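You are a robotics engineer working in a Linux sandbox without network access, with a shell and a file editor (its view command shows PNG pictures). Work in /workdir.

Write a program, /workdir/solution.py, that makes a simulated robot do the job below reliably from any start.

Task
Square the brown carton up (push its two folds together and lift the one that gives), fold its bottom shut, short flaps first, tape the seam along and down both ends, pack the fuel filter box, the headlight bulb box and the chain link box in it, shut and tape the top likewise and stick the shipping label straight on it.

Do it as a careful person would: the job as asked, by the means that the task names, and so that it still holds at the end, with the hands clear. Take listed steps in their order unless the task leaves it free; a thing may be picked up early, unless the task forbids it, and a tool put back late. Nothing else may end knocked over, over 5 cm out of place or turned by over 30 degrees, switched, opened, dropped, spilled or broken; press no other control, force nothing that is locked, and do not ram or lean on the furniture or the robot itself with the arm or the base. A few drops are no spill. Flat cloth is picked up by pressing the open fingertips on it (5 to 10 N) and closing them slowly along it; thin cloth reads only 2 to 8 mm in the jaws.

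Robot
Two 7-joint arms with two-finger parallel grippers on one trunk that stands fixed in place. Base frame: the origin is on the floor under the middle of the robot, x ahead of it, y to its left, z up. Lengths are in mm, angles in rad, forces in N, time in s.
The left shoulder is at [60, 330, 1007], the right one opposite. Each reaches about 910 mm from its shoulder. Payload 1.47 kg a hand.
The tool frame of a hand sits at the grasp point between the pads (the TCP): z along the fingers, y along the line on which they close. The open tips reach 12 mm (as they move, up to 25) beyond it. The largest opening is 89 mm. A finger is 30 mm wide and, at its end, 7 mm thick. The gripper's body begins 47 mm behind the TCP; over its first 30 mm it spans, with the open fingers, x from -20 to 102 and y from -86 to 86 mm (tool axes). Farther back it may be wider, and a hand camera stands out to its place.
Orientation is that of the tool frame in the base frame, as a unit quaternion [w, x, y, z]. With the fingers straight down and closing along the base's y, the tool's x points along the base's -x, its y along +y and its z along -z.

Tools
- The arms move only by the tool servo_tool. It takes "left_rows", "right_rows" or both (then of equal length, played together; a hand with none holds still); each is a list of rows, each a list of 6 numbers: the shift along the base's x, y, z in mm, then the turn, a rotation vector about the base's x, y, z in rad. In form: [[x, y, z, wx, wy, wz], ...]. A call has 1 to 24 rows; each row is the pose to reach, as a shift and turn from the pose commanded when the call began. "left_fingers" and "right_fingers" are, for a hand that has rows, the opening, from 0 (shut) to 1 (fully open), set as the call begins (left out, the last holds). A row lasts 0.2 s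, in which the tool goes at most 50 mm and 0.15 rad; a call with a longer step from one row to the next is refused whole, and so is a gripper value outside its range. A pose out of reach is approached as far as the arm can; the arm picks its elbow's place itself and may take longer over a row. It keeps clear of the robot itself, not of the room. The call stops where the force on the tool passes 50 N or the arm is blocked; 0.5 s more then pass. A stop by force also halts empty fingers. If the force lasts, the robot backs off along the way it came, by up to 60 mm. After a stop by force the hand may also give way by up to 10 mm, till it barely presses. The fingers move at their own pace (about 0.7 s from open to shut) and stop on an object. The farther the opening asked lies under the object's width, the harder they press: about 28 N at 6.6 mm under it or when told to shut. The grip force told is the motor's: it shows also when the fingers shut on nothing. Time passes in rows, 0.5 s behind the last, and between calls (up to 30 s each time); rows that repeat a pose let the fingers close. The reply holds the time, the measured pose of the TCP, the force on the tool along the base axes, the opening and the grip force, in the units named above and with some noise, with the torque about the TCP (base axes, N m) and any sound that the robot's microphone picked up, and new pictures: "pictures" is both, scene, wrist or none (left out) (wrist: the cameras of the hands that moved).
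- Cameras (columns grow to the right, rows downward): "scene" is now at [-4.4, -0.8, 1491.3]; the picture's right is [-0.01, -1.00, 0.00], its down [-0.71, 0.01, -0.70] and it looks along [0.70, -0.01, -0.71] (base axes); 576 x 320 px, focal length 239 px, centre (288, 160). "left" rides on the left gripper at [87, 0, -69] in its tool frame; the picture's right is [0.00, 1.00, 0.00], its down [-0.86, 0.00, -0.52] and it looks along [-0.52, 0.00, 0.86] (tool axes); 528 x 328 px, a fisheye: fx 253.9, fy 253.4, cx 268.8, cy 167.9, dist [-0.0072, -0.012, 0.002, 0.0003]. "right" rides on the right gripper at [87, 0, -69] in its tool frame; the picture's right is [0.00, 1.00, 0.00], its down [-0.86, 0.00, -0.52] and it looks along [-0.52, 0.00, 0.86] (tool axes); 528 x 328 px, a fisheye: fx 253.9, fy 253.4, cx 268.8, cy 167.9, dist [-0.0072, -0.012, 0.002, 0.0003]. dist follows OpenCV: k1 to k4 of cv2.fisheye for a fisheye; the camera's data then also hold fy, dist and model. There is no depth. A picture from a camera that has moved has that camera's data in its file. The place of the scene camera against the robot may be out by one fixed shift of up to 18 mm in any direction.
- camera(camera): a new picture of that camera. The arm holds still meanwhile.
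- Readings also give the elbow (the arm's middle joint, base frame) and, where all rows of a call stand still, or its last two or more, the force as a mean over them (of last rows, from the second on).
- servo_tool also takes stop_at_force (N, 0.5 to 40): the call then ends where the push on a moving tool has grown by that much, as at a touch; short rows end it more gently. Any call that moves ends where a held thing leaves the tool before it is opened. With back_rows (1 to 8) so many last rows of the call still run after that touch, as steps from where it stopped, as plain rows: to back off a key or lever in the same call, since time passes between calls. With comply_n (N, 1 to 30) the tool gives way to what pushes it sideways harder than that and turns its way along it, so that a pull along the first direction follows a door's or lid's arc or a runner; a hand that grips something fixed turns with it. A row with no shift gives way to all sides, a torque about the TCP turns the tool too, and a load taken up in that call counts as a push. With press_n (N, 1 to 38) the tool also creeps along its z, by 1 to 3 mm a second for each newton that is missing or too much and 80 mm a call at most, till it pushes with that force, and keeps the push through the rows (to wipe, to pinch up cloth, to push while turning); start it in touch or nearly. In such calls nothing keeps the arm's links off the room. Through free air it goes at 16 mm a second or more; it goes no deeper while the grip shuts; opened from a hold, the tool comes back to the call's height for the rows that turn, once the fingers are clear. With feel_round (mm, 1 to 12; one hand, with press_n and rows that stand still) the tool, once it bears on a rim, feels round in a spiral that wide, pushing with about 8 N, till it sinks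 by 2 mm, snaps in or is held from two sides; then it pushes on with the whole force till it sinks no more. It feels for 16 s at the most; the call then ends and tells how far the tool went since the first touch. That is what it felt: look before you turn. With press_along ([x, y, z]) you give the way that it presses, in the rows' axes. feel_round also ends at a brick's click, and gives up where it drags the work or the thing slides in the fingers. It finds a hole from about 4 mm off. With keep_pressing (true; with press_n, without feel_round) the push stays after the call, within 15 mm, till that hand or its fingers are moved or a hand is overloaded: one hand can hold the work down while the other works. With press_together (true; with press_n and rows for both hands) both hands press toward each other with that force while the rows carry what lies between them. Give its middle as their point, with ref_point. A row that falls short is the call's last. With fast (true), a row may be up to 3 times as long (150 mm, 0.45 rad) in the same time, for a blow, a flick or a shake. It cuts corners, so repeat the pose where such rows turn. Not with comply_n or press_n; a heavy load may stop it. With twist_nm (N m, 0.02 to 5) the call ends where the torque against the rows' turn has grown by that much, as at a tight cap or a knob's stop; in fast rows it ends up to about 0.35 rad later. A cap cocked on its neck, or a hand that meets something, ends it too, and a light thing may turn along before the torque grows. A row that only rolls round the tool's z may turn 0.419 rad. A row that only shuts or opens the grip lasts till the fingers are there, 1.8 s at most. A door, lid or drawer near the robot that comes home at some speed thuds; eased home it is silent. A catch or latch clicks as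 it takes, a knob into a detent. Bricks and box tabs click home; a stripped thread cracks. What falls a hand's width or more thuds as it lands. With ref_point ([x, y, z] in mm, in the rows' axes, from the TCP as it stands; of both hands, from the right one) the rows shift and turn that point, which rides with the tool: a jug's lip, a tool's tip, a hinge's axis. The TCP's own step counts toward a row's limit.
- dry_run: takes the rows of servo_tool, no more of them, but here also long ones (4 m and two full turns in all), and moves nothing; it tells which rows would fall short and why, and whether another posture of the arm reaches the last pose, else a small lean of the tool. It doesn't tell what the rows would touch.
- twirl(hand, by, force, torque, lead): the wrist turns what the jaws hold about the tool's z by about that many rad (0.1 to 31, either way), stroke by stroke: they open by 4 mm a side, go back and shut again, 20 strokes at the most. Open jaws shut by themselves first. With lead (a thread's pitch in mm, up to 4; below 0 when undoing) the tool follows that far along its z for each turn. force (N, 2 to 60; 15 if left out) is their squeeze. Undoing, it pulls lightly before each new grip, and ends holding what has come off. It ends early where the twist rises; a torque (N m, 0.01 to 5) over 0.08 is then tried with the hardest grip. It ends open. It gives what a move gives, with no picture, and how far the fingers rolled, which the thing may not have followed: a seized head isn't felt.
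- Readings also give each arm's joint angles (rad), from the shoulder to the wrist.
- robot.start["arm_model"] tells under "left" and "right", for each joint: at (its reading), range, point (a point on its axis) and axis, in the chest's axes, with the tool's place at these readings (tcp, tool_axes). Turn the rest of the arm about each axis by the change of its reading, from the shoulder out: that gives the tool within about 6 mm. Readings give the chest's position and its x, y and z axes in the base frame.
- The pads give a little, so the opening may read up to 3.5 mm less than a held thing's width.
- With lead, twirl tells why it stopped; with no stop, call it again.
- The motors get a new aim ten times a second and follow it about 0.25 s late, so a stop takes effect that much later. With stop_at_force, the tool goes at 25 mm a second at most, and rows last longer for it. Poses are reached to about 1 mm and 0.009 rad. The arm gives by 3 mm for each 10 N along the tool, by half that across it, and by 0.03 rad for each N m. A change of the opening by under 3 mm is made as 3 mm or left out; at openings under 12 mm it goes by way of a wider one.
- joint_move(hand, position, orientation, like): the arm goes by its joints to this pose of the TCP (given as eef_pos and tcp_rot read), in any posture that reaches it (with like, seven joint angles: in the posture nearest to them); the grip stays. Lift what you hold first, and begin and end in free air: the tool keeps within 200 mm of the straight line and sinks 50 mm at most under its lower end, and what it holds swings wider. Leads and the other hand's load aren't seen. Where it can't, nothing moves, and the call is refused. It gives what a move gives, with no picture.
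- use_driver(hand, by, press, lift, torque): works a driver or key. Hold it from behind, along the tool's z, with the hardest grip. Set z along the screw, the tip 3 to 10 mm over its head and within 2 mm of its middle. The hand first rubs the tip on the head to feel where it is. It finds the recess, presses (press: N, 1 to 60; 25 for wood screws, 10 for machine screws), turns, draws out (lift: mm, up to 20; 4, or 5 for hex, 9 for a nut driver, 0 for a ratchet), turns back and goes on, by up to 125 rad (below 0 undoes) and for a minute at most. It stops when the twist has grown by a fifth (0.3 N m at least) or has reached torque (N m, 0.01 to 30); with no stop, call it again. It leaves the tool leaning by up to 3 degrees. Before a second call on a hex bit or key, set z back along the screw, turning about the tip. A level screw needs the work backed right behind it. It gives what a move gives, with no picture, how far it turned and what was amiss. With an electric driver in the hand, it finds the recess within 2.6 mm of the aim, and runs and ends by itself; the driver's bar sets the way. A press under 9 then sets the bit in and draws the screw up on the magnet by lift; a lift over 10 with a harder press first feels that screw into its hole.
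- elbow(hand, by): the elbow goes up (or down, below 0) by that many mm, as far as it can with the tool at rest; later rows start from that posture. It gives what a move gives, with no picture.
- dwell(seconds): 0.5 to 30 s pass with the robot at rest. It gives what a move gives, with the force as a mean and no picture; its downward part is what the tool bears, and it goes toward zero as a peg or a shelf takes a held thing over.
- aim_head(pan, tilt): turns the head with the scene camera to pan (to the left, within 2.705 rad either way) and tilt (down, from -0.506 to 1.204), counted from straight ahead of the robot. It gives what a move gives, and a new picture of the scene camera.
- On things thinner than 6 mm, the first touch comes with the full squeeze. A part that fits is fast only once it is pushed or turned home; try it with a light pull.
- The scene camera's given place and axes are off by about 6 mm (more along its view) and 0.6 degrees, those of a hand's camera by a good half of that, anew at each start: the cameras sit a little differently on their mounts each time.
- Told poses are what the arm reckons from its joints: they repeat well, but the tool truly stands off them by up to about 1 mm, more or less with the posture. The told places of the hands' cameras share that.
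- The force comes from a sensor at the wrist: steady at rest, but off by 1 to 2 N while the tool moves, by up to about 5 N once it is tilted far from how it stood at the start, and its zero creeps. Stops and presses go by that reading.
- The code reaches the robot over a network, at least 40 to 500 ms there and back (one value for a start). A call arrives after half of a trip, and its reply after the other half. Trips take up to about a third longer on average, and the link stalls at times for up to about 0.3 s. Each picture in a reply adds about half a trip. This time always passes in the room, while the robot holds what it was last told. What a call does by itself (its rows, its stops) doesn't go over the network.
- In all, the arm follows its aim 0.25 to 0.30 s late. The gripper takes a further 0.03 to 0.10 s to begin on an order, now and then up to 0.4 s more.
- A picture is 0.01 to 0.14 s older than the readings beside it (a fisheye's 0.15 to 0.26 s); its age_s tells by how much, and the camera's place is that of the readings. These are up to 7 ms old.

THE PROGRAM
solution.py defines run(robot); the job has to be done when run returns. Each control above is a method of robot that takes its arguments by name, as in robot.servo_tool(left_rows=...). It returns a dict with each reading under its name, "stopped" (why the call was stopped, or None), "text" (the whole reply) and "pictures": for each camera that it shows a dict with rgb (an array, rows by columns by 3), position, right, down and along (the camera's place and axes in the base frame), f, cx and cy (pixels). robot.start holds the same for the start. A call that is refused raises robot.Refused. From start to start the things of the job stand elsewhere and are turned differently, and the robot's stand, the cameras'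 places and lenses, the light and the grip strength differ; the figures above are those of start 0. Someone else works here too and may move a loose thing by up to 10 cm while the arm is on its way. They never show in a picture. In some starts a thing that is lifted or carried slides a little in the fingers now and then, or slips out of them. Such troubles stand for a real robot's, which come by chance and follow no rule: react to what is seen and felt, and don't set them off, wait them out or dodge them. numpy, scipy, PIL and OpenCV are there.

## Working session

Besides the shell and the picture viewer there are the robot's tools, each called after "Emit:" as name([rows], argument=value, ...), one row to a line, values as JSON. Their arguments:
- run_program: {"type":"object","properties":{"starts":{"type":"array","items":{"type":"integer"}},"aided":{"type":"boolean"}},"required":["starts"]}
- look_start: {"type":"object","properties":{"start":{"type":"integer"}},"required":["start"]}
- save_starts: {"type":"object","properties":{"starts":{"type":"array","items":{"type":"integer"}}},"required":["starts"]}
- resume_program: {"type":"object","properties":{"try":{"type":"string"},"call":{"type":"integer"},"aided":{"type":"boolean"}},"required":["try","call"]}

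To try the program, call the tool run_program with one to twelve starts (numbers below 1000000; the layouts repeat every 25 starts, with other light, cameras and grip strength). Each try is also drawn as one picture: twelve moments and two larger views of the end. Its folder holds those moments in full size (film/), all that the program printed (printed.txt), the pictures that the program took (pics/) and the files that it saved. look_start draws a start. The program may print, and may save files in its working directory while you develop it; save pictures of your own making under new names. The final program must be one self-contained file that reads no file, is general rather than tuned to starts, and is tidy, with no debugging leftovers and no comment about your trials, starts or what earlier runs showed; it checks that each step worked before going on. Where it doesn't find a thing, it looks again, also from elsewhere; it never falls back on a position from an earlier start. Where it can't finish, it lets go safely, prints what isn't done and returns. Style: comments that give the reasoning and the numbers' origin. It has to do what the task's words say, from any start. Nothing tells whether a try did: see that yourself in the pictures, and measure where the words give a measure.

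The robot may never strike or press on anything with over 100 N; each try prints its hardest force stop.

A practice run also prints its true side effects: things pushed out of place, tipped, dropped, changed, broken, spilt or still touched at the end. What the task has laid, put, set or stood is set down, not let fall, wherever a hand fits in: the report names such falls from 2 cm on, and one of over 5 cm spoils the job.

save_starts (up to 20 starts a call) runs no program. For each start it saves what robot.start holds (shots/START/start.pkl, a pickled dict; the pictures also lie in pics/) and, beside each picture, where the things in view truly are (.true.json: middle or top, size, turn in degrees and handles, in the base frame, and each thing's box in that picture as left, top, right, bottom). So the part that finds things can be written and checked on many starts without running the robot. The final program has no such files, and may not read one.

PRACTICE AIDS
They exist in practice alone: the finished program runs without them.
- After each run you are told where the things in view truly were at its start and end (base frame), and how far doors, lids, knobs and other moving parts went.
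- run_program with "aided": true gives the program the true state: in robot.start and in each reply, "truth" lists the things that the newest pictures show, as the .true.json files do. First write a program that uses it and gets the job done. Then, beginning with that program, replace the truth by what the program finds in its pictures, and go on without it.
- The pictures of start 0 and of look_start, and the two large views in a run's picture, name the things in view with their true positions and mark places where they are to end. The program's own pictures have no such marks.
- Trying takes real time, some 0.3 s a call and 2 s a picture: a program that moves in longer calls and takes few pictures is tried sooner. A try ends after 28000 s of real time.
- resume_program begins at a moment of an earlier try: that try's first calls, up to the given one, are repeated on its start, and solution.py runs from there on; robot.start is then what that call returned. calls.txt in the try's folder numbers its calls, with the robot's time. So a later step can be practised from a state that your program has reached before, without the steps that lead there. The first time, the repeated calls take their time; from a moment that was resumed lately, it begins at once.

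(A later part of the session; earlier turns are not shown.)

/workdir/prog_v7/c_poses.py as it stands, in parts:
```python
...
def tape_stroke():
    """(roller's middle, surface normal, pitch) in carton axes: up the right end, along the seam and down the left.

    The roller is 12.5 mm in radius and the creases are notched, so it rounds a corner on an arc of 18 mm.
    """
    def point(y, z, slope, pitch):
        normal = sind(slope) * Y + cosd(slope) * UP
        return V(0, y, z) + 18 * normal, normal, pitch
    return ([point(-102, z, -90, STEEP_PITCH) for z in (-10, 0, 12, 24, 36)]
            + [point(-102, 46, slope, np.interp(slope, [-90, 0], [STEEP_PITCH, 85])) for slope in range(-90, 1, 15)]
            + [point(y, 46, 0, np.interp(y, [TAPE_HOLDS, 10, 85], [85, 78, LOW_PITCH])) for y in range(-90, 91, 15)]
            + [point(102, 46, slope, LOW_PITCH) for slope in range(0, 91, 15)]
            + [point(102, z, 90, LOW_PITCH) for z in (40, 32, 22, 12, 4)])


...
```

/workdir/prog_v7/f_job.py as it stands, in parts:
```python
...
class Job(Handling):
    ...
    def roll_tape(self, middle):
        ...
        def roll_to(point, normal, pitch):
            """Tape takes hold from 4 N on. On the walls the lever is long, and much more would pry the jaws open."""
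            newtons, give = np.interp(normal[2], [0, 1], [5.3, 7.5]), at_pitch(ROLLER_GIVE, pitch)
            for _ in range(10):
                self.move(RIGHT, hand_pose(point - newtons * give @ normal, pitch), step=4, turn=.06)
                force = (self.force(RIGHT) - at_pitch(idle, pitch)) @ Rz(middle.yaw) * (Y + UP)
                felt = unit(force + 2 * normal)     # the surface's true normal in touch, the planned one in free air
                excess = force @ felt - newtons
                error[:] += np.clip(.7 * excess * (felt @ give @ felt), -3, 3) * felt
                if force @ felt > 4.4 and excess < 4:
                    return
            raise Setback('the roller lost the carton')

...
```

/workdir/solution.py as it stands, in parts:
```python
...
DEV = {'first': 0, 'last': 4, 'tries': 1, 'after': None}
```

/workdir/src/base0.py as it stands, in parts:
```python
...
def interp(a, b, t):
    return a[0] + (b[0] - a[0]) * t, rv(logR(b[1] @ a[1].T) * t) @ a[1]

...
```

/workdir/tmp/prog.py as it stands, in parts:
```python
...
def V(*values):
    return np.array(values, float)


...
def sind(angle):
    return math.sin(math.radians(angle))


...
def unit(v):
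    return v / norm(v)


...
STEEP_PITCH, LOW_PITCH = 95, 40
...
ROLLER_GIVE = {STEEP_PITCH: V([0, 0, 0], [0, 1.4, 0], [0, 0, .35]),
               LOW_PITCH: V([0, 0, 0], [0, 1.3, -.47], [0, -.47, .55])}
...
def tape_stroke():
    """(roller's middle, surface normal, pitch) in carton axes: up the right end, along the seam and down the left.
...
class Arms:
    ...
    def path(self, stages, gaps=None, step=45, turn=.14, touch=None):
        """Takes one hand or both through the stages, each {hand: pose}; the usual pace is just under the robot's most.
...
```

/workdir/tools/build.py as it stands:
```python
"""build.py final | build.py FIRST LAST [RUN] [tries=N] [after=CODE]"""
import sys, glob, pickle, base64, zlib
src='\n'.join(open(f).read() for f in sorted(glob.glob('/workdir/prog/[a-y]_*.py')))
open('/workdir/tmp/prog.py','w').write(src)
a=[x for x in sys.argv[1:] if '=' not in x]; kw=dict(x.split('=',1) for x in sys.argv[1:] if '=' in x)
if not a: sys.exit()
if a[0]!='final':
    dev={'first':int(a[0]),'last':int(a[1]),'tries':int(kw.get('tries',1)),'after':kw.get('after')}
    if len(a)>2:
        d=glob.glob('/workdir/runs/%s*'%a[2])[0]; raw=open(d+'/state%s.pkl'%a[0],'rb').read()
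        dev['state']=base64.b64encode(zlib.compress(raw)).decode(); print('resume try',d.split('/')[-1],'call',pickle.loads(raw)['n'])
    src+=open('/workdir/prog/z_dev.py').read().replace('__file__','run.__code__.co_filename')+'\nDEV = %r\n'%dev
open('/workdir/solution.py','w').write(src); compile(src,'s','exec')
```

```bash
cd /workdir; cat > tools/corner.py <<'EOF'
"""2-D quasi-static model of the roller round the last corner"""
import sys; sys.path[:0]=['/workdir/tmp']
from prog import *
rng=np.random.default_rng(0)
def surf(s,C,R=12.5):
    if s<0: return C+V(s,R),V(0,1.)
    if s>R*np.pi/2: return C+V(R,-(s-R*np.pi/2)),V(1.,0)
    n=V(np.sin(s/R),np.cos(s/R)); return C+R*n,n
def settle(c,s,C,G):
    K=np.linalg.inv(G)
    E=lambda s:(surf(s,C)[0]-c)@K@(surf(s,C)[0]-c)
    d=.2 if E(s+.2)<E(s) else -.2
    while E(s+d)<E(s): s+=d
    p,n=surf(s,C); F=K@(p-c)
    return (p,F,s) if F@n>0 else (c,0*F,s)
def trial(ey,thr,push,bias=2,scale=1,show=False):
    C=V(104,47.); G=ROLLER_GIVE[LOW_PITCH][1:,1:]; Gt=G*scale; e=V(ey,-4.); s=-60; c=None; calls=0; fmax=0; fmin=9; air=0
    off=rng.normal(0,.4,2)
    for point,normal,pitch in tape_stroke():
        if point[1]<55: continue
        point,normal=point[1:],normal[1:]; N=np.interp(normal[1],[0,1],[5.3,7.5])
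        for _ in range(10):
            new=point+e-N*G@normal
            for part in np.linspace(.2,1,5):
                p,F,s=settle(new if c is None else c+(new-c)*part,s,C,Gt)
            c=new; calls+=1; fmax=max(fmax,norm(F)); fmin=min(fmin,norm(F)); air+=norm(F)<1
            F=F+rng.normal(0,.25,2)+off-.1*V(F[1],-F[0])
            felt=unit(F+bias*normal); ex=F@felt-N; on=V(felt[1],-felt[0]); behind=normal@on>thr
            e+=np.clip(.7*ex*(felt@G@felt),-3,3)*felt+push*behind*on
            if show: print('%.0f'%np.degrees(np.arctan2(*normal)),p.round(0),F.round(1),e.round(1),behind)
            if F@felt>4.4 and ex<4 and not behind: break
        else: return 'LOST'
    return calls,fmax,fmin,air,p[1]
if __name__=='__main__':
  for thr,push in ((9,0),(.5,3),(.4,3),(.4,2),(.3,2)):
    print(thr,push)
    for ey in (-14,-9,-5,-1,3,7,12,16):
        r=[trial(ey,thr,push,scale=sc) for sc in (.85,1,1.25) for _ in range(3)]; ok=np.array([x for x in r if x!='LOST'])
        print('  ey',ey,'lost',len(r)-len(ok),*(('calls %.0f fmax %.0f fmin %.1f air %.1f endz %.0f..%.0f'%(ok[:,0].mean(),ok[:,1].max(),ok[:,2].min(),ok[:,3].mean(),ok[:,4].min(),ok[:,4].max()),) if len(ok) else ()))
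EOF
python3 tools/corner.py
```

```text
9 0
  ey -14 lost 0 calls 32 fmax 28 fmin 5.3 air 0.0 endz 60..60
  ey -9 lost 0 calls 32 fmax 28 fmin 5.3 air 0.0 endz 60..60
  ey -5 lost 0 calls 22 fmax 24 fmin 4.3 air 0.0 endz 9..60
  ey -1 lost 0 calls 16 fmax 12 fmin 3.5 air 0.0 endz -2..1
  ey 3 lost 0 calls 19 fmax 9 fmin 2.1 air 0.0 endz -8..-3
  ey 7 lost 0 calls 21 fmax 8 fmin 0.0 air 0.6 endz -11..-7
  ey 12 lost 9
  ey 16 lost 9
0.5 3
  ey -14 lost 0 calls 20 fmax 11 fmin 2.4 air 0.0 endz -3..2
  ey -9 lost 0 calls 19 fmax 11 fmin 3.4 air 0.0 endz -4..3
  ey -5 lost 0 calls 18 fmax 11 fmin 2.7 air 0.0 endz -4..3
  ey -1 lost 0 calls 16 fmax 10 fmin 1.9 air 0.0 endz -5..0
  ey 3 lost 0 calls 18 fmax 9 fmin 1.8 air 0.0 endz -7..-3
  ey 7 lost 0 calls 21 fmax 9 fmin 0.0 air 0.3 endz -11..-6
  ey 12 lost 7 calls 22 fmax 8 fmin 0.0 air 4.0 endz -16..-11
  ey 16 lost 8 calls 24 fmax 8 fmin 0.0 air 7.0 endz -15..-15
0.4 3
  ey -14 lost 0 calls 22 fmax 9 fmin 3.5 air 0.0 endz -8..-1
  ey -9 lost 0 calls 19 fmax 11 fmin 3.7 air 0.0 endz -6..-0
  ey -5 lost 0 calls 19 fmax 9 fmin 3.4 air 0.0 endz -6..-1
  ey -1 lost 0 calls 17 fmax 10 fmin 2.8 air 0.0 endz -6..1
  ey 3 lost 0 calls 18 fmax 9 fmin 2.0 air 0.0 endz -9..-2
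  ey 7 lost 0 calls 20 fmax 8 fmin 0.0 air 0.4 endz -10..-6
  ey 12 lost 6 calls 23 fmax 9 fmin 0.0 air 4.7 endz -14..-12
  ey 16 lost 9
0.4 2
  ey -14 lost 0 calls 23 fmax 10 fmin 3.6 air 0.0 endz -4..-0
  ey -9 lost 0 calls 20 fmax 11 fmin 3.9 air 0.0 endz -5..1
  ey -5 lost 0 calls 18 fmax 10 fmin 3.8 air 0.0 endz -6..2
  ey -1 lost 0 calls 17 fmax 10 fmin 3.8 air 0.0 endz -6..1
  ey 3 lost 0 calls 18 fmax 9 fmin 2.6 air 0.0 endz -7..-3
  ey 7 lost 0 calls 21 fmax 8 fmin 0.0 air 0.6 endz -13..-7
  ey 12 lost 9
  ey 16 lost 8 calls 25 fmax 7 fmin 0.0 air 6.0 endz -20..-20
0.3 2
  ey -14 lost 1 calls 23 fmax 9 fmin 3.9 air 0.0 endz -4..-1
  ey -9 lost 0 calls 21 fmax 10 fmin 3.4 air 0.0 endz -6..1
  ey -5 lost 0 calls 19 fmax 10 fmin 3.8 air 0.0 endz -6..1
  ey -1 lost 0 calls 17 fmax 10 fmin 3.8 air 0.0 endz -5..1
  ey 3 lost 0 calls 18 fmax 9 fmin 2.1 air 0.0 endz -7..-2
  ey 7 lost 0 calls 20 fmax 8 fmin 0.1 air 0.6 endz -12..-6
  ey 12 lost 7 calls 22 fmax 9 fmin 0.0 air 4.5 endz -16..-12
  ey 16 lost 9
```

```bash
cd /workdir; python3 - <<'EOF'
p='prog/f_job.py'; s=open(p).read()
old='''                excess = force @ felt - newtons
                error[:] += np.clip(.7 * excess * (felt @ give @ felt), -3, 3) * felt
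                if force @ felt > 4.4 and excess < 4:
                    return
'''
new='''                excess, onward = force @ felt - newtons, np.cross(felt, X)
                error[:] += np.clip(.7 * excess * (felt @ give @ felt), -3, 3) * felt
                if normal @ onward > sind(25):      # the plan has turned a corner that the roller is still short of
                    error[:] += 2 * onward
                elif force @ felt > 4.4 and excess < 4:
                    return
'''
assert old in s; open(p,'w').write(s.replace(old,new))
p='prog/c_poses.py'; s=open(p).read()
old='(40, 32, 22, 12, 4)'; assert old in s; open(p,'w').write(s.replace(old,'(40, 32, 22, 12, 2)'))
EOF
python3 tools/build.py 4 4 070_start152
```

```text
resume try 070_start152 call 128
```

Emit:
resume_program(try="070_start152", call=128, aided=true)

```text
start 152: the program ran to its end; ended at 478 s after 120 calls; force stops 0; side effects: none; picture: runs/071_start152/film.png
truly, at the start (base frame, mm): brown carton middle [550.0, -185.0, 802.0], turned -90.0 degrees; fuel filter box middle [477.0, 179.0, 822.0], turned -147.0 degrees; brown carton inside top [508.0, -185.0, 878.0], turned -90.0 degrees; headlight bulb box middle [433.0, 63.0, 820.0], turned -59.0 degrees; chain link box middle [627.0, 164.0, 814.0], turned -51.0 degrees; shipping label middle [622.0, 40.0, 875.0], turned -90.0 degrees; brown carton back bottom flap middle [464.0, -335.0, 811.0], turned to 0.0 degrees (shut 90.0, open 0.0); brown carton front bottom flap middle [464.0, -185.0, 802.0], turned to 0.0 degrees (shut 90.0, open 0.0); brown carton left bottom flap middle [468.0, -155.0, 808.0], turned to 0.0 degrees (shut 90.0, open 0.0); brown carton back wall middle [550.0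, -335.0, 811.0], turned to 178.0 degrees (shut 90.0, open 0.0); brown carton left wall middle [550.0, -155.0, 808.0], turned to 2.0 degrees (shut 90.0, open 0.0); label stand middle [640.0, 40.0, 837.0], turned -90.0 degrees; brown carton back top flap middle [636.0, -335.0, 811.0], turned to 0.0 degrees (shut 90.0, open 0.0); brown carton left top flap middle [632.0, -155.0, 808.0], turned to 0.0 degrees (shut 90.0, open 0.0); brown carton front top flap middle [636.0, -185.0, 802.0], turned to 0.0 degrees (shut 90.0, open 0.0)
truly, at the end (base frame, mm): brown carton middle [427.0, -179.0, 924.0], turned -90.0 degrees; fuel filter box middle [477.0, 179.0, 822.0], turned -147.0 degrees; brown carton inside top [504.0, -179.0, 966.0], turned -90.0 degrees; headlight bulb box middle [433.0, 63.0, 820.0], turned -59.0 degrees; chain link box middle [627.0, 164.0, 814.0], turned -51.0 degrees; shipping label middle [622.0, 40.0, 875.0], turned -90.0 degrees; brown carton right wall middle [504.0, -288.0, 924.0], turned to 88.6 degrees (shut 90.0, open 0.0); brown carton right bottom flap middle [505.0, -249.0, 968.0], turned to 89.8 degrees (shut 90.0, open 0.0); brown carton left wall middle [504.0, -74.0, 924.0], turned to 88.6 degrees (shut 90.0, open 0.0); brown carton left bottom flap middle [503.0, -112.0, 968.0], turned to 89.8 degrees (shut 90.0, open 0.0); red tape gun middle [557.0, -577.0, 829.0], turned 10.0 degrees; brown carton right top flap middle [504.0, -288.0, 842.0], turned to -0.0 degrees (shut 90.0, open 0.0); brown carton front bottom flap middle [465.0, -179.0, 972.0], turned to 90.1 degrees (shut 90.0, open 0.0); brown carton left top flap middle [504.0, -74.0, 842.0], turned to 0.0 degrees (shut 90.0, open 0.0); brown carton back bottom flap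 middle [543.0, -182.0, 972.0], turned to 89.8 degrees (shut 90.0, open 0.0); label stand middle [640.0, 40.0, 837.0], turned -90.0 degrees
truly, parts that move: brown carton back bottom flap turns from 90 (shut) to 0 (open) degrees: 0 at the start, 0 to 90.3 on the way, 89.8 at the end; brown carton front bottom flap turns from 90 (shut) to 0 (open) degrees: 0 at the start, 0 to 90.3 on the way, 90.1 at the end; brown carton left bottom flap turns from 90 (shut) to 0 (open) degrees: 0 at the start, 0 to 90 on the way, 89.8 at the end; brown carton back wall turns from 90 (shut) to 0 (open) degrees: 178 at the start, 45 to 178 on the way, 91.4 at the end; brown carton left wall turns from 90 (shut) to 0 (open) degrees: 2 at the start, 2 to 135 on the way, 88.6 at the end; brown carton back top flap turns from 90 (shut) to 0 (open) degrees: 0 at the start, -0.7 to 3.1 on the way, 1.1 at the end; brown carton left top flap turns from 90 (shut) to 0 (open) degrees: 0 at the start, 0 to 0 on the way, 0 at the end; brown carton front top flap turns from 90 (shut) to 0 (open) degrees: 0 at the start, -1.3 to 2.2 on the way, 0 at the end
```

```bash
cd /workdir; python3 tools/stroke.py 071 -200; grep tape runs/071_start152/log.txt | tail -3; python3 tools/errs.py 064 | awk '{print $1,$2,$3,$(NF-2),$(NF-1),$NF}' | tr '\n' ';'
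```

```text
/workdir/runs/071_start152
148 -344,-75 p40 F 0.6,0.1,-3.9 g22.1  Seat(slide=3, tilt=45)
151 -153,-10 p95 F 0.4,-0.1,-4.2 g22.1  Seat(slide=3, tilt=45)
152 -124,-11 p95 F 0.5,0.1,-4.0 g22.1  
153 -122,-10 p95 F 0.5,-0.5,-4.1 g22.1  
154 -121,-11 p94 F 0.3,-2.2,-3.9 g22.1  
155 -120,-12 p94 F 0.3,-3.5,-3.8 g22.1  
156 -120,-13 p93 F 0.1,-4.3,-3.5 g22.1  
157 -120,-13 p93 F 0.0,-4.5,-3.7 g22.1  
158 -119,-4 p93 F 0.3,-4.1,-4.5 g22.1  
159 -119,-4 p93 F 0.4,-5.0,-4.3 g22.1  
160 -120,8 p93 F 0.1,-5.1,-4.3 g22.1 rip 
161 -119,20 p93 F 0.1,-5.1,-4.4 g22.1 rip 
162 -119,33 p93 F 0.1,-4.9,-3.9 g22.1 rip 
163 -118,41 p93 F 0.0,-5.0,-4.6 g22.1  
164 -118,48 p91 F 0.1,-6.1,-2.2 g22.1  
165 -112,53 p90 F 0.1,-4.8,-1.4 g22.1 rip 
166 -108,57 p89 F 0.6,-4.0,-0.2 g22.1  
167 -98,60 p89 F 0.6,-0.1,1.2 g22.1  
168 -97,59 p87 F 0.3,-0.8,1.3 g22.1  
169 -95,59 p85 F 0.1,-0.6,0.7 g22.1  
170 -84,59 p85 F 0.7,-0.7,2.4 g22.1 rip 
171 -69,59 p85 F 1.2,-0.4,2.8 g22.1  
172 -54,59 p85 F 0.5,-1.1,2.9 g22.1 rip 
173 -39,59 p85 F 0.9,-1.0,3.0 g22.1 rip 
174 -24,59 p85 F 0.5,-0.9,4.1 g22.1 rip 
184 -23,59 p85 F 0.9,-0.5,3.6 g22.1  
185 -8,59 p83 F 0.2,-1.0,3.0 g22.1 rip 
186 -4,59 p79 F 0.4,-0.6,3.2 g22.1  
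187 10,59 p75 F 0.0,-0.7,4.2 g22.1 rip 
188 24,59 p67 F 0.5,-0.6,3.2 g22.1 rip 
189 40,59 p60 F 0.7,-0.8,3.9 g22.1 rip 
190 57,59 p52 F 1.0,-0.6,1.8 g22.1 rip 
191 72,59 p44 F 0.5,-0.7,2.5 g22.1 rip 
192 87,59 p39 F 0.9,-0.3,2.4 g22.1  
193 98,59 p39 F 0.3,-0.4,2.2 g22.1 rip 
194 100,59 p39 F 0.7,-0.7,2.7 g22.1  
195 102,59 p39 F 0.9,-0.6,2.7 g22.1  
196 102,59 p39 F 0.9,-1.0,3.3 g22.1  
197 109,57 p39 F 0.8,2.4,2.4 g22.1  
198 114,52 p40 F 0.5,2.8,1.3 g22.1  
199 113,52 p40 F 0.3,3.1,3.7 g22.1  
200 118,45 p41 F 0.8,2.4,-3.6 g22.1 rip 
201 117,46 p42 F 0.8,4.2,-2.9 g22.1  
202 117,45 p42 F 0.8,4.4,-3.4 g22.1  
203 118,43 p42 F 0.8,4.7,-3.6 g22.1  
204 118,39 p42 F 0.9,5.0,-3.3 g22.1  
205 117,35 p42 F 1.0,5.3,-3.6 g22.1  
206 117,29 p42 F 0.7,4.5,-4.0 g22.1 rip 
207 117,21 p42 F 1.2,5.2,-3.7 g22.1  
208 117,12 p42 F 1.1,5.6,-3.5 g22.1  
209 117,2 p42 F 1.3,5.4,-3.4 g22.5 rip 
210 117,-9 p42 F 1.2,5.2,-3.8 g22.5  
211 117,-10 p48 F 1.3,5.1,-3.7 g22.5 snap 
. 245 check_tape:1600 wait    
. 246 check_tape:1600 pict  L[451,136,1080|F -0.5,0.0,0.4|g89]   
0.70 0.59 tape
113 A -119 n=18 B 116;113 A -117 n=18 B 118;119 A -118 n=21 B 114;119 A -118 n=19 B 117;121 A -119 n=19 B 115;121 A -118 n=20 B 115;129 A -120 n=18 B 114;129 A -119 n=20 B 116;135 A -119 n=19 B 114;135 A -117 n=20 B 113;136 A -119 n=20 B 116;136 A -118 n=19 B 118;137 A -119 n=21 B 115;137 A -117 n=12 B 131;137 A -117 n=21 B 117;140 A -121 n=18 B 116;140 A -121 n=19 B 116;141 A -119 n=19 B 116;141 A -120 n=18 B 116;143 A -121 n=19 B 115;143 A -120 n=20 B 116;147 A -119 n=18 B 115;147 A -117 n=19 B 118;148 A -119 n=18 B 116;148 A -117 n=19 B 118;
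```

```bash
cd /workdir; python3 tools/build.py final; python3 tools/lint.py; cp -r prog prog_v8; wc -l solution.py; grep -c "DEV" solution.py
```

```text
unused ['run', '_']
undefined ['why'] []
long [] 1721 lines
1720 solution.py
0
```

Emit:
run_program(starts=[162,163,164,165,166,167,168,169,170,171,172,174])

```text
start 162: the program ran to its end; ended at 1100 s after 619 calls; force stops 0; side effects: none; picture: runs/072_start162/film.png
truly, at the start (base frame, mm): brown carton middle [569.0, -268.0, 802.0], turned -80.0 degrees; fuel filter box middle [548.0, -57.0, 822.0], turned 26.0 degrees; brown carton inside top [528.0, -275.0, 878.0], turned -80.0 degrees; headlight bulb box middle [676.0, 88.0, 820.0], turned 35.0 degrees; chain link box middle [480.0, 210.0, 814.0], turned 16.0 degrees; shipping label middle [669.0, -40.0, 875.0], turned -98.0 degrees; brown carton left bottom flap middle [483.0, -252.0, 808.0], turned to 0.0 degrees (shut 90.0, open 0.0); brown carton front bottom flap middle [484.0, -283.0, 802.0], turned to 0.0 degrees (shut 90.0, open 0.0); brown carton left wall middle [564.0, -238.0, 808.0], turned to 2.0 degrees (shut 90.0, open 0.0); brown carton back bottom flap middle [510.0, -430.0, 811.0], turned to 0.0 degrees (shut 90.0, open 0.0); brown carton left top flap middle [645.0, -224.0, 808.0], turned to 0.0 degrees (shut 90.0, open 0.0); brown carton back wall middle [595.0, -415.0, 811.0], turned to 178.0 degrees (shut 90.0, open 0.0); brown carton front top flap middle [654.0, -253.0, 802.0], turned to 0.0 degrees (shut 90.0, open 0.0); label stand middle [687.0, -43.0, 837.0], turned -98.0 degrees; brown carton back top flap middle [680.0, -400.0, 811.0], turned to 0.0 degrees (shut 90.0, open 0.0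)
truly, at the end (base frame, mm): brown carton middle [586.0, -209.0, 850.0], turned -90.0 degrees; shipping label middle [542.0, -210.0, 900.0], turned 179.0 degrees; red tape gun middle [594.0, -615.0, 829.0], turned 19.0 degrees; brown carton left wall middle [509.0, -103.0, 850.0], turned to 88.9 degrees (shut 90.0, open 0.0); brown carton left top flap middle [510.0, -141.0, 894.0], turned to 89.7 degrees (shut 90.0, open 0.0); label stand middle [687.0, -43.0, 837.0], turned -98.0 degrees; brown carton left bottom flap middle [510.0, -141.0, 805.0], turned to 89.7 degrees (shut 90.0, open 0.0); brown carton front top flap middle [548.0, -209.0, 898.0], turned to 90.0 degrees (shut 90.0, open 0.0); brown carton back top flap middle [470.0, -211.0, 898.0], turned to 89.9 degrees (shut 90.0, open 0.0); brown carton back wall middle [432.0, -211.0, 850.0], turned to 91.1 degrees (shut 90.0, open 0.0); brown carton right wall middle [508.0, -316.0, 850.0], turned to 88.9 degrees (shut 90.0, open 0.0); brown carton right top flap middle [508.0, -278.0, 894.0], turned to 89.7 degrees (shut 90.0, open 0.0)
truly, parts that move: brown carton left bottom flap turns from 90 (shut) to 0 (open) degrees: 0 at the start, 0 to 91.2 on the way, 89.7 at the end; brown carton front bottom flap turns from 90 (shut) to 0 (open) degrees: 0 at the start, 0 to 90.3 on the way, 90 at the end; brown carton left wall turns from 90 (shut) to 0 (open) degrees: 2 at the start, 2 to 135 on the way, 88.9 at the end; brown carton back bottom flap turns from 90 (shut) to 0 (open) degrees: 0 at the start, 0 to 90.3 on the way, 90 at the end; brown carton left top flap turns from 90 (shut) to 0 (open) degrees: 0 at the start, 0 to 90 on the way, 89.7 at the end; brown carton back wall turns from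 90 (shut) to 0 (open) degrees: 178 at the start, 45 to 178 on the way, 91.1 at the end; brown carton front top flap turns from 90 (shut) to 0 (open) degrees: 0 at the start, -1.3 to 90.3 on the way, 90 at the end; brown carton back top flap turns from 90 (shut) to 0 (open) degrees: 0 at the start, -1 to 90.3 on the way, 89.9 at the end
The carton is packed, taped and labelled.

start 163: the program ran to its end; ended at 1015 s after 571 calls; force stops 0; side effects: none; picture: runs/072_start163/film.png
truly, at the start (base frame, mm): brown carton middle [550.0, -185.0, 802.0], turned -90.0 degrees; fuel filter box middle [493.0, 77.0, 822.0], turned -108.0 degrees; brown carton inside top [508.0, -185.0, 878.0], turned -90.0 degrees; headlight bulb box middle [435.0, 227.0, 820.0], turned 59.0 degrees; chain link box middle [531.0, 204.0, 814.0], turned 98.0 degrees; shipping label middle [622.0, 40.0, 875.0], turned -90.0 degrees; brown carton left bottom flap middle [468.0, -155.0, 808.0], turned to 0.0 degrees (shut 90.0, open 0.0); brown carton front bottom flap middle [464.0, -185.0, 802.0], turned to 0.0 degrees (shut 90.0, open 0.0); brown carton back bottom flap middle [464.0, -335.0, 811.0], turned to 0.0 degrees (shut 90.0, open 0.0); brown carton left wall middle [550.0, -155.0, 808.0], turned to 2.0 degrees (shut 90.0, open 0.0); brown carton back wall middle [550.0, -335.0, 811.0], turned to 178.0 degrees (shut 90.0, open 0.0); brown carton left top flap middle [632.0, -155.0, 808.0], turned to 0.0 degrees (shut 90.0, open 0.0); brown carton front top flap middle [636.0, -185.0, 802.0], turned to 0.0 degrees (shut 90.0, open 0.0); brown carton back top flap middle [636.0, -335.0, 811.0], turned to 0.0 degrees (shut 90.0, open 0.0); label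 stand middle [640.0, 40.0, 837.0], turned -90.0 degrees
truly, at the end (base frame, mm): brown carton middle [586.0, -181.0, 850.0], turned -91.0 degrees; shipping label middle [541.0, -181.0, 900.0], turned 180.0 degrees; label stand middle [640.0, 40.0, 837.0], turned -90.0 degrees; brown carton left top flap middle [511.0, -111.0, 894.0], turned to 89.7 degrees (shut 90.0, open 0.0); brown carton left wall middle [511.0, -73.0, 850.0], turned to 89.6 degrees (shut 90.0, open 0.0); red tape gun middle [556.0, -577.0, 829.0], turned 9.0 degrees; brown carton front top flap middle [548.0, -180.0, 898.0], turned to 90.0 degrees (shut 90.0, open 0.0); brown carton back top flap middle [471.0, -180.0, 898.0], turned to 90.0 degrees (shut 90.0, open 0.0); brown carton left bottom flap middle [511.0, -111.0, 805.0], turned to 89.7 degrees (shut 90.0, open 0.0); brown carton back wall middle [433.0, -179.0, 850.0], turned to 90.4 degrees (shut 90.0, open 0.0); brown carton right wall middle [507.0, -287.0, 850.0], turned to 89.6 degrees (shut 90.0, open 0.0); brown carton right top flap middle [508.0, -249.0, 894.0], turned to 89.7 degrees (shut 90.0, open 0.0)
truly, parts that move: brown carton left bottom flap turns from 90 (shut) to 0 (open) degrees: 0 at the start, 0 to 90 on the way, 89.7 at the end; brown carton front bottom flap turns from 90 (shut) to 0 (open) degrees: 0 at the start, 0 to 90.3 on the way, 90 at the end; brown carton back bottom flap turns from 90 (shut) to 0 (open) degrees: 0 at the start, 0 to 90.3 on the way, 90 at the end; brown carton left wall turns from 90 (shut) to 0 (open) degrees: 2 at the start, 2 to 135 on the way, 89.6 at the end; brown carton back wall turns from 90 (shut) to 0 (open) degrees: 178 at the start, 45 to 178 on the way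, 90.4 at the end; brown carton left top flap turns from 90 (shut) to 0 (open) degrees: 0 at the start, 0 to 90 on the way, 89.7 at the end; brown carton front top flap turns from 90 (shut) to 0 (open) degrees: 0 at the start, -1.1 to 90.3 on the way, 90 at the end; brown carton back top flap turns from 90 (shut) to 0 (open) degrees: 0 at the start, -1.1 to 90.3 on the way, 90 at the end
The carton is packed, taped and labelled.

start 164: the program ran to its end; ended at 1101 s after 610 calls; force stops 0; side effects: none; picture: runs/072_start164/film.png
truly, at the start (base frame, mm): fuel filter box middle [523.0, -15.0, 822.0], turned 33.0 degrees; brown carton inside top [635.0, -190.0, 879.0], turned -84.0 degrees; headlight bulb box middle [683.0, 176.0, 820.0], turned -163.0 degrees; chain link box middle [597.0, 89.0, 814.0], turned 123.0 degrees; shipping label middle [722.0, 40.0, 875.0], turned -90.0 degrees; brown carton left bottom flap middle [591.0, -165.0, 808.0], turned to 0.0 degrees (shut 90.0, open 0.0); brown carton front bottom flap middle [591.0, -195.0, 802.0], turned to -0.0 degrees (shut 90.0, open 0.0); brown carton back bottom flap middle [606.0, -344.0, 811.0], turned to 0.0 degrees (shut 90.0, open 0.0); brown carton left wall middle [673.0, -156.0, 808.0], turned to 2.0 degrees (shut 90.0, open 0.0)
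truly, at the end (base frame, mm): brown carton middle [625.0, -180.0, 850.0], turned -90.0 degrees; shipping label middle [582.0, -179.0, 900.0], turned -179.0 degrees; brown carton left top flap middle [549.0, -111.0, 894.0], turned to 89.7 degrees (shut 90.0, open 0.0); brown carton left wall middle [549.0, -73.0, 850.0], turned to 89.6 degrees (shut 90.0, open 0.0); red tape gun middle [658.0, -577.0, 829.0], turned 10.0 degrees; label stand middle [740.0, 40.0, 837.0], turned -90.0 degrees; brown carton back top flap middle [510.0, -180.0, 898.0], turned to 90.0 degrees (shut 90.0, open 0.0); brown carton front top flap middle [587.0, -180.0, 898.0], turned to 90.0 degrees (shut 90.0, open 0.0); brown carton back wall middle [472.0, -180.0, 850.0], turned to 90.4 degrees (shut 90.0, open 0.0); brown carton right wall middle [548.0, -287.0, 850.0], turned to 89.6 degrees (shut 90.0, open 0.0); brown carton right top flap middle [548.0, -249.0, 894.0], turned to 89.7 degrees (shut 90.0, open 0.0)
truly, parts that move: brown carton left bottom flap turns from 90 (shut) to 0 (open) degrees: 0 at the start, 0 to 90 on the way, 89.7 at the end; brown carton front bottom flap turns from 90 (shut) to 0 (open) degrees: -0 at the start, -0 to 90.3 on the way, 90 at the end; brown carton back bottom flap turns from 90 (shut) to 0 (open) degrees: 0 at the start, 0 to 90.3 on the way, 90 at the end; brown carton left wall turns from 90 (shut) to 0 (open) degrees: 2 at the start, 2 to 135 on the way, 89.6 at the end; brown carton back wall turns from 90 (shut) to 0 (open) degrees: 178 at the start, 45 to 178 on the way, 90.4 at the end; brown carton back top flap turns from 90 (shut) to 0 (open) degrees: 0 at the start, -0.6 to 90.3 on the way, 90 at the end; brown carton left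 top flap turns from 90 (shut) to 0 (open) degrees: 0 at the start, 0 to 90 on the way, 89.7 at the end; brown carton front top flap turns from 90 (shut) to 0 (open) degrees: -0 at the start, -0.8 to 90.3 on the way, 90 at the end
The carton is packed, taped and labelled.

start 165: the program ran to its end; ended at 1136 s after 598 calls; force stops 0; side effects: none; picture: runs/072_start165/film.png
truly, at the start (base frame, mm): brown carton middle [571.0, -183.0, 802.0], turned -59.0 degrees; fuel filter box middle [476.0, 26.0, 822.0], turned -7.0 degrees; brown carton inside top [535.0, -204.0, 878.0], turned -59.0 degrees; headlight bulb box middle [544.0, 111.0, 820.0], turned 178.0 degrees; chain link box middle [477.0, 277.0, 814.0], turned -149.0 degrees; shipping label middle [647.0, 45.0, 875.0], turned -90.0 degrees; brown carton left bottom flap middle [485.0, -199.0, 808.0], turned to 0.0 degrees (shut 90.0, open 0.0); brown carton front bottom flap middle [497.0, -227.0, 802.0], turned to 0.0 degrees (shut 90.0, open 0.0); brown carton left wall middle [555.0, -157.0, 808.0], turned to 2.0 degrees (shut 90.0, open 0.0); brown carton left top flap middle [626.0, -114.0, 808.0], turned to 0.0 degrees (shut 90.0, open 0.0); brown carton back bottom flap middle [574.0, -355.0, 811.0], turned to 0.0 degrees (shut 90.0, open 0.0); brown carton front top flap middle [645.0, -138.0, 802.0], turned to 0.0 degrees (shut 90.0, open 0.0); label stand middle [665.0, 45.0, 837.0], turned -90.0 degrees; brown carton back wall middle [648.0, -311.0, 811.0], turned to 178.0 degrees (shut 90.0, open 0.0); brown carton back top flap middle [722.0, -266.0, 811.0], turned to 0.0 degrees (shut 90.0, open 0.0)
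truly, at the end (base frame, mm): brown carton middle [588.0, -180.0, 850.0], turned -90.0 degrees; shipping label middle [544.0, -178.0, 900.0], turned -179.0 degrees; label stand middle [665.0, 45.0, 837.0], turned -90.0 degrees; brown carton left top flap middle [512.0, -111.0, 894.0], turned to 89.7 degrees (shut 90.0, open 0.0); brown carton left wall middle [512.0, -73.0, 850.0], turned to 89.5 degrees (shut 90.0, open 0.0); red tape gun middle [614.0, -576.0, 829.0], turned -5.0 degrees; brown carton front top flap middle [550.0, -180.0, 898.0], turned to 90.0 degrees (shut 90.0, open 0.0); brown carton back top flap middle [473.0, -180.0, 898.0], turned to 89.9 degrees (shut 90.0, open 0.0); brown carton left bottom flap middle [512.0, -111.0, 805.0], turned to 89.7 degrees (shut 90.0, open 0.0); brown carton right wall middle [510.0, -287.0, 850.0], turned to 89.5 degrees (shut 90.0, open 0.0); brown carton right top flap middle [510.0, -249.0, 894.0], turned to 89.7 degrees (shut 90.0, open 0.0); brown carton back wall middle [434.0, -180.0, 850.0], turned to 90.5 degrees (shut 90.0, open 0.0)
truly, parts that move: brown carton left bottom flap turns from 90 (shut) to 0 (open) degrees: 0 at the start, 0 to 90 on the way, 89.7 at the end; brown carton front bottom flap turns from 90 (shut) to 0 (open) degrees: 0 at the start, 0 to 90.3 on the way, 90 at the end; brown carton left wall turns from 90 (shut) to 0 (open) degrees: 2 at the start, 2 to 135 on the way, 89.5 at the end; brown carton left top flap turns from 90 (shut) to 0 (open) degrees: 0 at the start, 0 to 90 on the way, 89.7 at the end; brown carton back bottom flap turns from 90 (shut) to 0 (open) degrees: 0 at the start, 0 to 90.3 on the way, 90 at the end; brown carton front top flap turns from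 90 (shut) to 0 (open) degrees: 0 at the start, -2.2 to 90.3 on the way, 90 at the end; brown carton back wall turns from 90 (shut) to 0 (open) degrees: 178 at the start, 45 to 178 on the way, 90.5 at the end; brown carton back top flap turns from 90 (shut) to 0 (open) degrees: 0 at the start, -1 to 90.3 on the way, 89.9 at the end
The carton is packed, taped and labelled.

start 166: the program ran to its end; ended at 1211 s after 603 calls; force stops 0; side effects: none; picture: runs/072_start166/film.png
truly, at the start (base frame, mm): fuel filter box middle [512.0, -53.0, 822.0], turned -55.0 degrees; brown carton inside top [576.0, -249.0, 879.0], turned -106.0 degrees; headlight bulb box middle [500.0, 40.0, 820.0], turned 3.0 degrees; chain link box middle [557.0, 124.0, 814.0], turned -115.0 degrees; shipping label middle [672.0, -10.0, 875.0], turned -90.0 degrees; brown carton back bottom flap middle [492.0, -381.0, 811.0], turned to 0.0 degrees (shut 90.0, open 0.0); brown carton front bottom flap middle [534.0, -237.0, 802.0], turned to -0.0 degrees (shut 90.0, open 0.0); brown carton right bottom flap middle [488.0, -411.0, 804.0], turned to -0.0 degrees (shut 90.0, open 0.0); brown carton left bottom flap middle [546.0, -209.0, 808.0], turned to 0.0 degrees (shut 90.0, open 0.0); brown carton back wall middle [575.0, -405.0, 811.0], turned to 178.0 degrees (shut 90.0, open 0.0); brown carton left wall middle [625.0, -232.0, 808.0], turned to 2.0 degrees (shut 90.0, open 0.0); brown carton back top flap middle [658.0, -429.0, 811.0], turned to 0.0 degrees (shut 90.0, open 0.0); brown carton front top flap middle [700.0, -285.0, 802.0], turned to -0.0 degrees (shut 90.0, open 0.0); brown carton left top flap middle [704.0, -255.0, 808.0], turned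 to 0.0 degrees (shut 90.0, open 0.0); label stand middle [690.0, -10.0, 837.0], turned -90.0 degrees; red tape gun middle [609.0, -626.0, 829.0], turned 10.0 degrees
truly, at the end (base frame, mm): brown carton middle [585.0, -210.0, 850.0], turned -91.0 degrees; shipping label middle [541.0, -211.0, 900.0], turned -180.0 degrees; red tape gun middle [602.0, -631.0, 829.0], turned 8.0 degrees; brown carton left wall middle [510.0, -104.0, 850.0], turned to 89.2 degrees (shut 90.0, open 0.0); brown carton left top flap middle [510.0, -142.0, 894.0], turned to 89.7 degrees (shut 90.0, open 0.0); label stand middle [690.0, -10.0, 837.0], turned -90.0 degrees; brown carton left bottom flap middle [510.0, -142.0, 805.0], turned to 89.7 degrees (shut 90.0, open 0.0); brown carton front top flap middle [547.0, -210.0, 898.0], turned to 89.9 degrees (shut 90.0, open 0.0); brown carton back top flap middle [470.0, -211.0, 898.0], turned to 89.9 degrees (shut 90.0, open 0.0); brown carton back wall middle [431.0, -210.0, 850.0], turned to 90.8 degrees (shut 90.0, open 0.0); brown carton right wall middle [507.0, -317.0, 850.0], turned to 89.2 degrees (shut 90.0, open 0.0); brown carton right top flap middle [507.0, -279.0, 894.0], turned to 89.7 degrees (shut 90.0, open 0.0)
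truly, parts that move: brown carton back bottom flap turns from 90 (shut) to 0 (open) degrees: 0 at the start, 0 to 90.3 on the way, 90 at the end; brown carton front bottom flap turns from 90 (shut) to 0 (open) degrees: -0 at the start, -0 to 90.3 on the way, 90 at the end; brown carton right bottom flap turns from 90 (shut) to 0 (open) degrees: -0 at the start, -0 to 90 on the way, 89.7 at the end; brown carton left bottom flap turns from 90 (shut) to 0 (open) degrees: 0 at the start, 0 to 90 on the way, 89.7 at the end; brown carton back wall turns from 90 (shut) to 0 (open) degrees: 178 at the start, 45 to 178 on the way, 90.8 at the end; brown carton left wall turns from 90 (shut) to 0 (open) degrees: 2 at the start, 2 to 135 on the way, 89.2 at the end; brown carton back top flap turns from 90 (shut) to 0 (open) degrees: 0 at the start, -1.1 to 90.3 on the way, 89.9 at the end; brown carton front top flap turns from 90 (shut) to 0 (open) degrees: -0 at the start, -1.2 to 90.3 on the way, 89.9 at the end
The carton is packed, taped and labelled.

start 167: the program ran to its end; ended at 1009 s after 595 calls; force stops 0; side effects: none; picture: runs/072_start167/film.png
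truly, at the start (base frame, mm): fuel filter box middle [576.0, 212.0, 822.0], turned -141.0 degrees; brown carton inside top [533.0, -251.0, 878.0], turned -113.0 degrees; headlight bulb box middle [569.0, 99.0, 820.0], turned -26.0 degrees; chain link box middle [468.0, 0.0, 814.0], turned 165.0 degrees; shipping label middle [672.0, -10.0, 875.0], turned -90.0 degrees; brown carton back bottom flap middle [434.0, -372.0, 811.0], turned to 0.0 degrees (shut 90.0, open 0.0); brown carton right bottom flap middle [425.0, -401.0, 804.0], turned to -0.0 degrees (shut 90.0, open 0.0); brown carton front bottom flap middle [493.0, -234.0, 802.0], turned to 0.0 degrees (shut 90.0, open 0.0); brown carton left bottom flap middle [508.0, -208.0, 808.0], turned to 0.0 degrees (shut 90.0, open 0.0); brown carton back wall middle [513.0, -406.0, 811.0], turned to 178.0 degrees (shut 90.0, open 0.0); brown carton left wall middle [584.0, -240.0, 808.0], turned to 2.0 degrees (shut 90.0, open 0.0); brown carton back top flap middle [592.0, -440.0, 811.0], turned to 0.0 degrees (shut 90.0, open 0.0); label stand middle [690.0, -10.0, 837.0], turned -90.0 degrees; brown carton front top flap middle [651.0, -302.0, 802.0], turned to 0.0 degrees (shut 90.0, open 0.0); brown carton left top flap middle [660.0, -273.0, 808.0], turned to 0.0 degrees (shut 90.0, open 0.0)
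truly, at the end (base frame, mm): brown carton middle [586.0, -208.0, 850.0], turned -90.0 degrees; shipping label middle [541.0, -208.0, 900.0], turned -179.0 degrees; red tape gun middle [597.0, -672.0, 829.0], turned 11.0 degrees; brown carton left wall middle [510.0, -103.0, 850.0], turned to 88.1 degrees (shut 90.0, open 0.0); brown carton left top flap middle [511.0, -142.0, 894.0], turned to 89.7 degrees (shut 90.0, open 0.0); label stand middle [690.0, -10.0, 837.0], turned -90.0 degrees; brown carton front top flap middle [548.0, -208.0, 898.0], turned to 90.0 degrees (shut 90.0, open 0.0); brown carton back top flap middle [471.0, -213.0, 898.0], turned to 90.0 degrees (shut 90.0, open 0.0); brown carton back wall middle [433.0, -213.0, 850.0], turned to 91.9 degrees (shut 90.0, open 0.0); brown carton right top flap middle [508.0, -279.0, 894.0], turned to 89.7 degrees (shut 90.0, open 0.0)
truly, parts that move: brown carton back bottom flap turns from 90 (shut) to 0 (open) degrees: 0 at the start, 0 to 90.3 on the way, 90 at the end; brown carton right bottom flap turns from 90 (shut) to 0 (open) degrees: -0 at the start, -0 to 90.4 on the way, 89.7 at the end; brown carton front bottom flap turns from 90 (shut) to 0 (open) degrees: 0 at the start, 0 to 90.3 on the way, 90 at the end; brown carton left bottom flap turns from 90 (shut) to 0 (open) degrees: 0 at the start, 0 to 90 on the way, 89.7 at the end; brown carton back wall turns from 90 (shut) to 0 (open) degrees: 178 at the start, 45 to 178 on the way, 91.9 at the end; brown carton left wall turns from 90 (shut) to 0 (open) degrees: 2 at the start, 2 to 135 on the way, 88.1 at the end; brown carton back top flap turns from 90 (shut) to 0 (open) degrees: 0 at the start, -0.7 to 90.3 on the way, 90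 at the end; brown carton front top flap turns from 90 (shut) to 0 (open) degrees: 0 at the start, -2.6 to 90.3 on the way, 90 at the end
The carton is packed, taped and labelled.

start 168: the program ran to its end; ended at 1004 s after 577 calls; force stops 0; side effects: none; picture: runs/072_start168/film.png
truly, at the start (base frame, mm): brown carton middle [536.0, -141.0, 802.0], turned -113.0 degrees; fuel filter box middle [510.0, 107.0, 822.0], turned 170.0 degrees; brown carton inside top [497.0, -124.0, 879.0], turned -113.0 degrees; headlight bulb box middle [589.0, 243.0, 820.0], turned -22.0 degrees; chain link box middle [449.0, 303.0, 814.0], turned -74.0 degrees; shipping label middle [622.0, 90.0, 875.0], turned -90.0 degrees; brown carton back bottom flap middle [397.0, -244.0, 811.0], turned to 0.0 degrees (shut 90.0, open 0.0); brown carton front bottom flap middle [456.0, -107.0, 802.0], turned to -0.0 degrees (shut 90.0, open 0.0); brown carton left bottom flap middle [472.0, -81.0, 808.0], turned to 0.0 degrees (shut 90.0, open 0.0); brown carton back wall middle [476.0, -279.0, 811.0], turned to 178.0 degrees (shut 90.0, open 0.0); brown carton left wall middle [548.0, -114.0, 808.0], turned to 2.0 degrees (shut 90.0, open 0.0); label stand middle [640.0, 90.0, 837.0], turned -90.0 degrees; brown carton back top flap middle [555.0, -313.0, 811.0], turned to 0.0 degrees (shut 90.0, open 0.0); brown carton left top flap middle [623.0, -147.0, 808.0], turned to 0.0 degrees (shut 90.0, open 0.0); brown carton front top flap middle [615.0, -176.0, 802.0], turned to -0.0 degrees (shut 90.0, open 0.0)
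truly, at the end (base frame, mm): brown carton middle [587.0, -179.0, 850.0], turned -91.0 degrees; shipping label middle [543.0, -180.0, 900.0], turned 180.0 degrees; label stand middle [640.0, 90.0, 837.0], turned -90.0 degrees; brown carton left top flap middle [514.0, -111.0, 894.0], turned to 89.7 degrees (shut 90.0, open 0.0); brown carton left wall middle [513.0, -73.0, 850.0], turned to 87.4 degrees (shut 90.0, open 0.0); red tape gun middle [572.0, -537.0, 829.0], turned -10.0 degrees; brown carton front top flap middle [549.0, -178.0, 898.0], turned to 90.0 degrees (shut 90.0, open 0.0); brown carton right wall middle [508.0, -287.0, 850.0], turned to 87.4 degrees (shut 90.0, open 0.0); brown carton right top flap middle [507.0, -249.0, 894.0], turned to 89.7 degrees (shut 90.0, open 0.0); brown carton back top flap middle [472.0, -182.0, 898.0], turned to 89.9 degrees (shut 90.0, open 0.0); brown carton back wall middle [434.0, -181.0, 850.0], turned to 92.6 degrees (shut 90.0, open 0.0)
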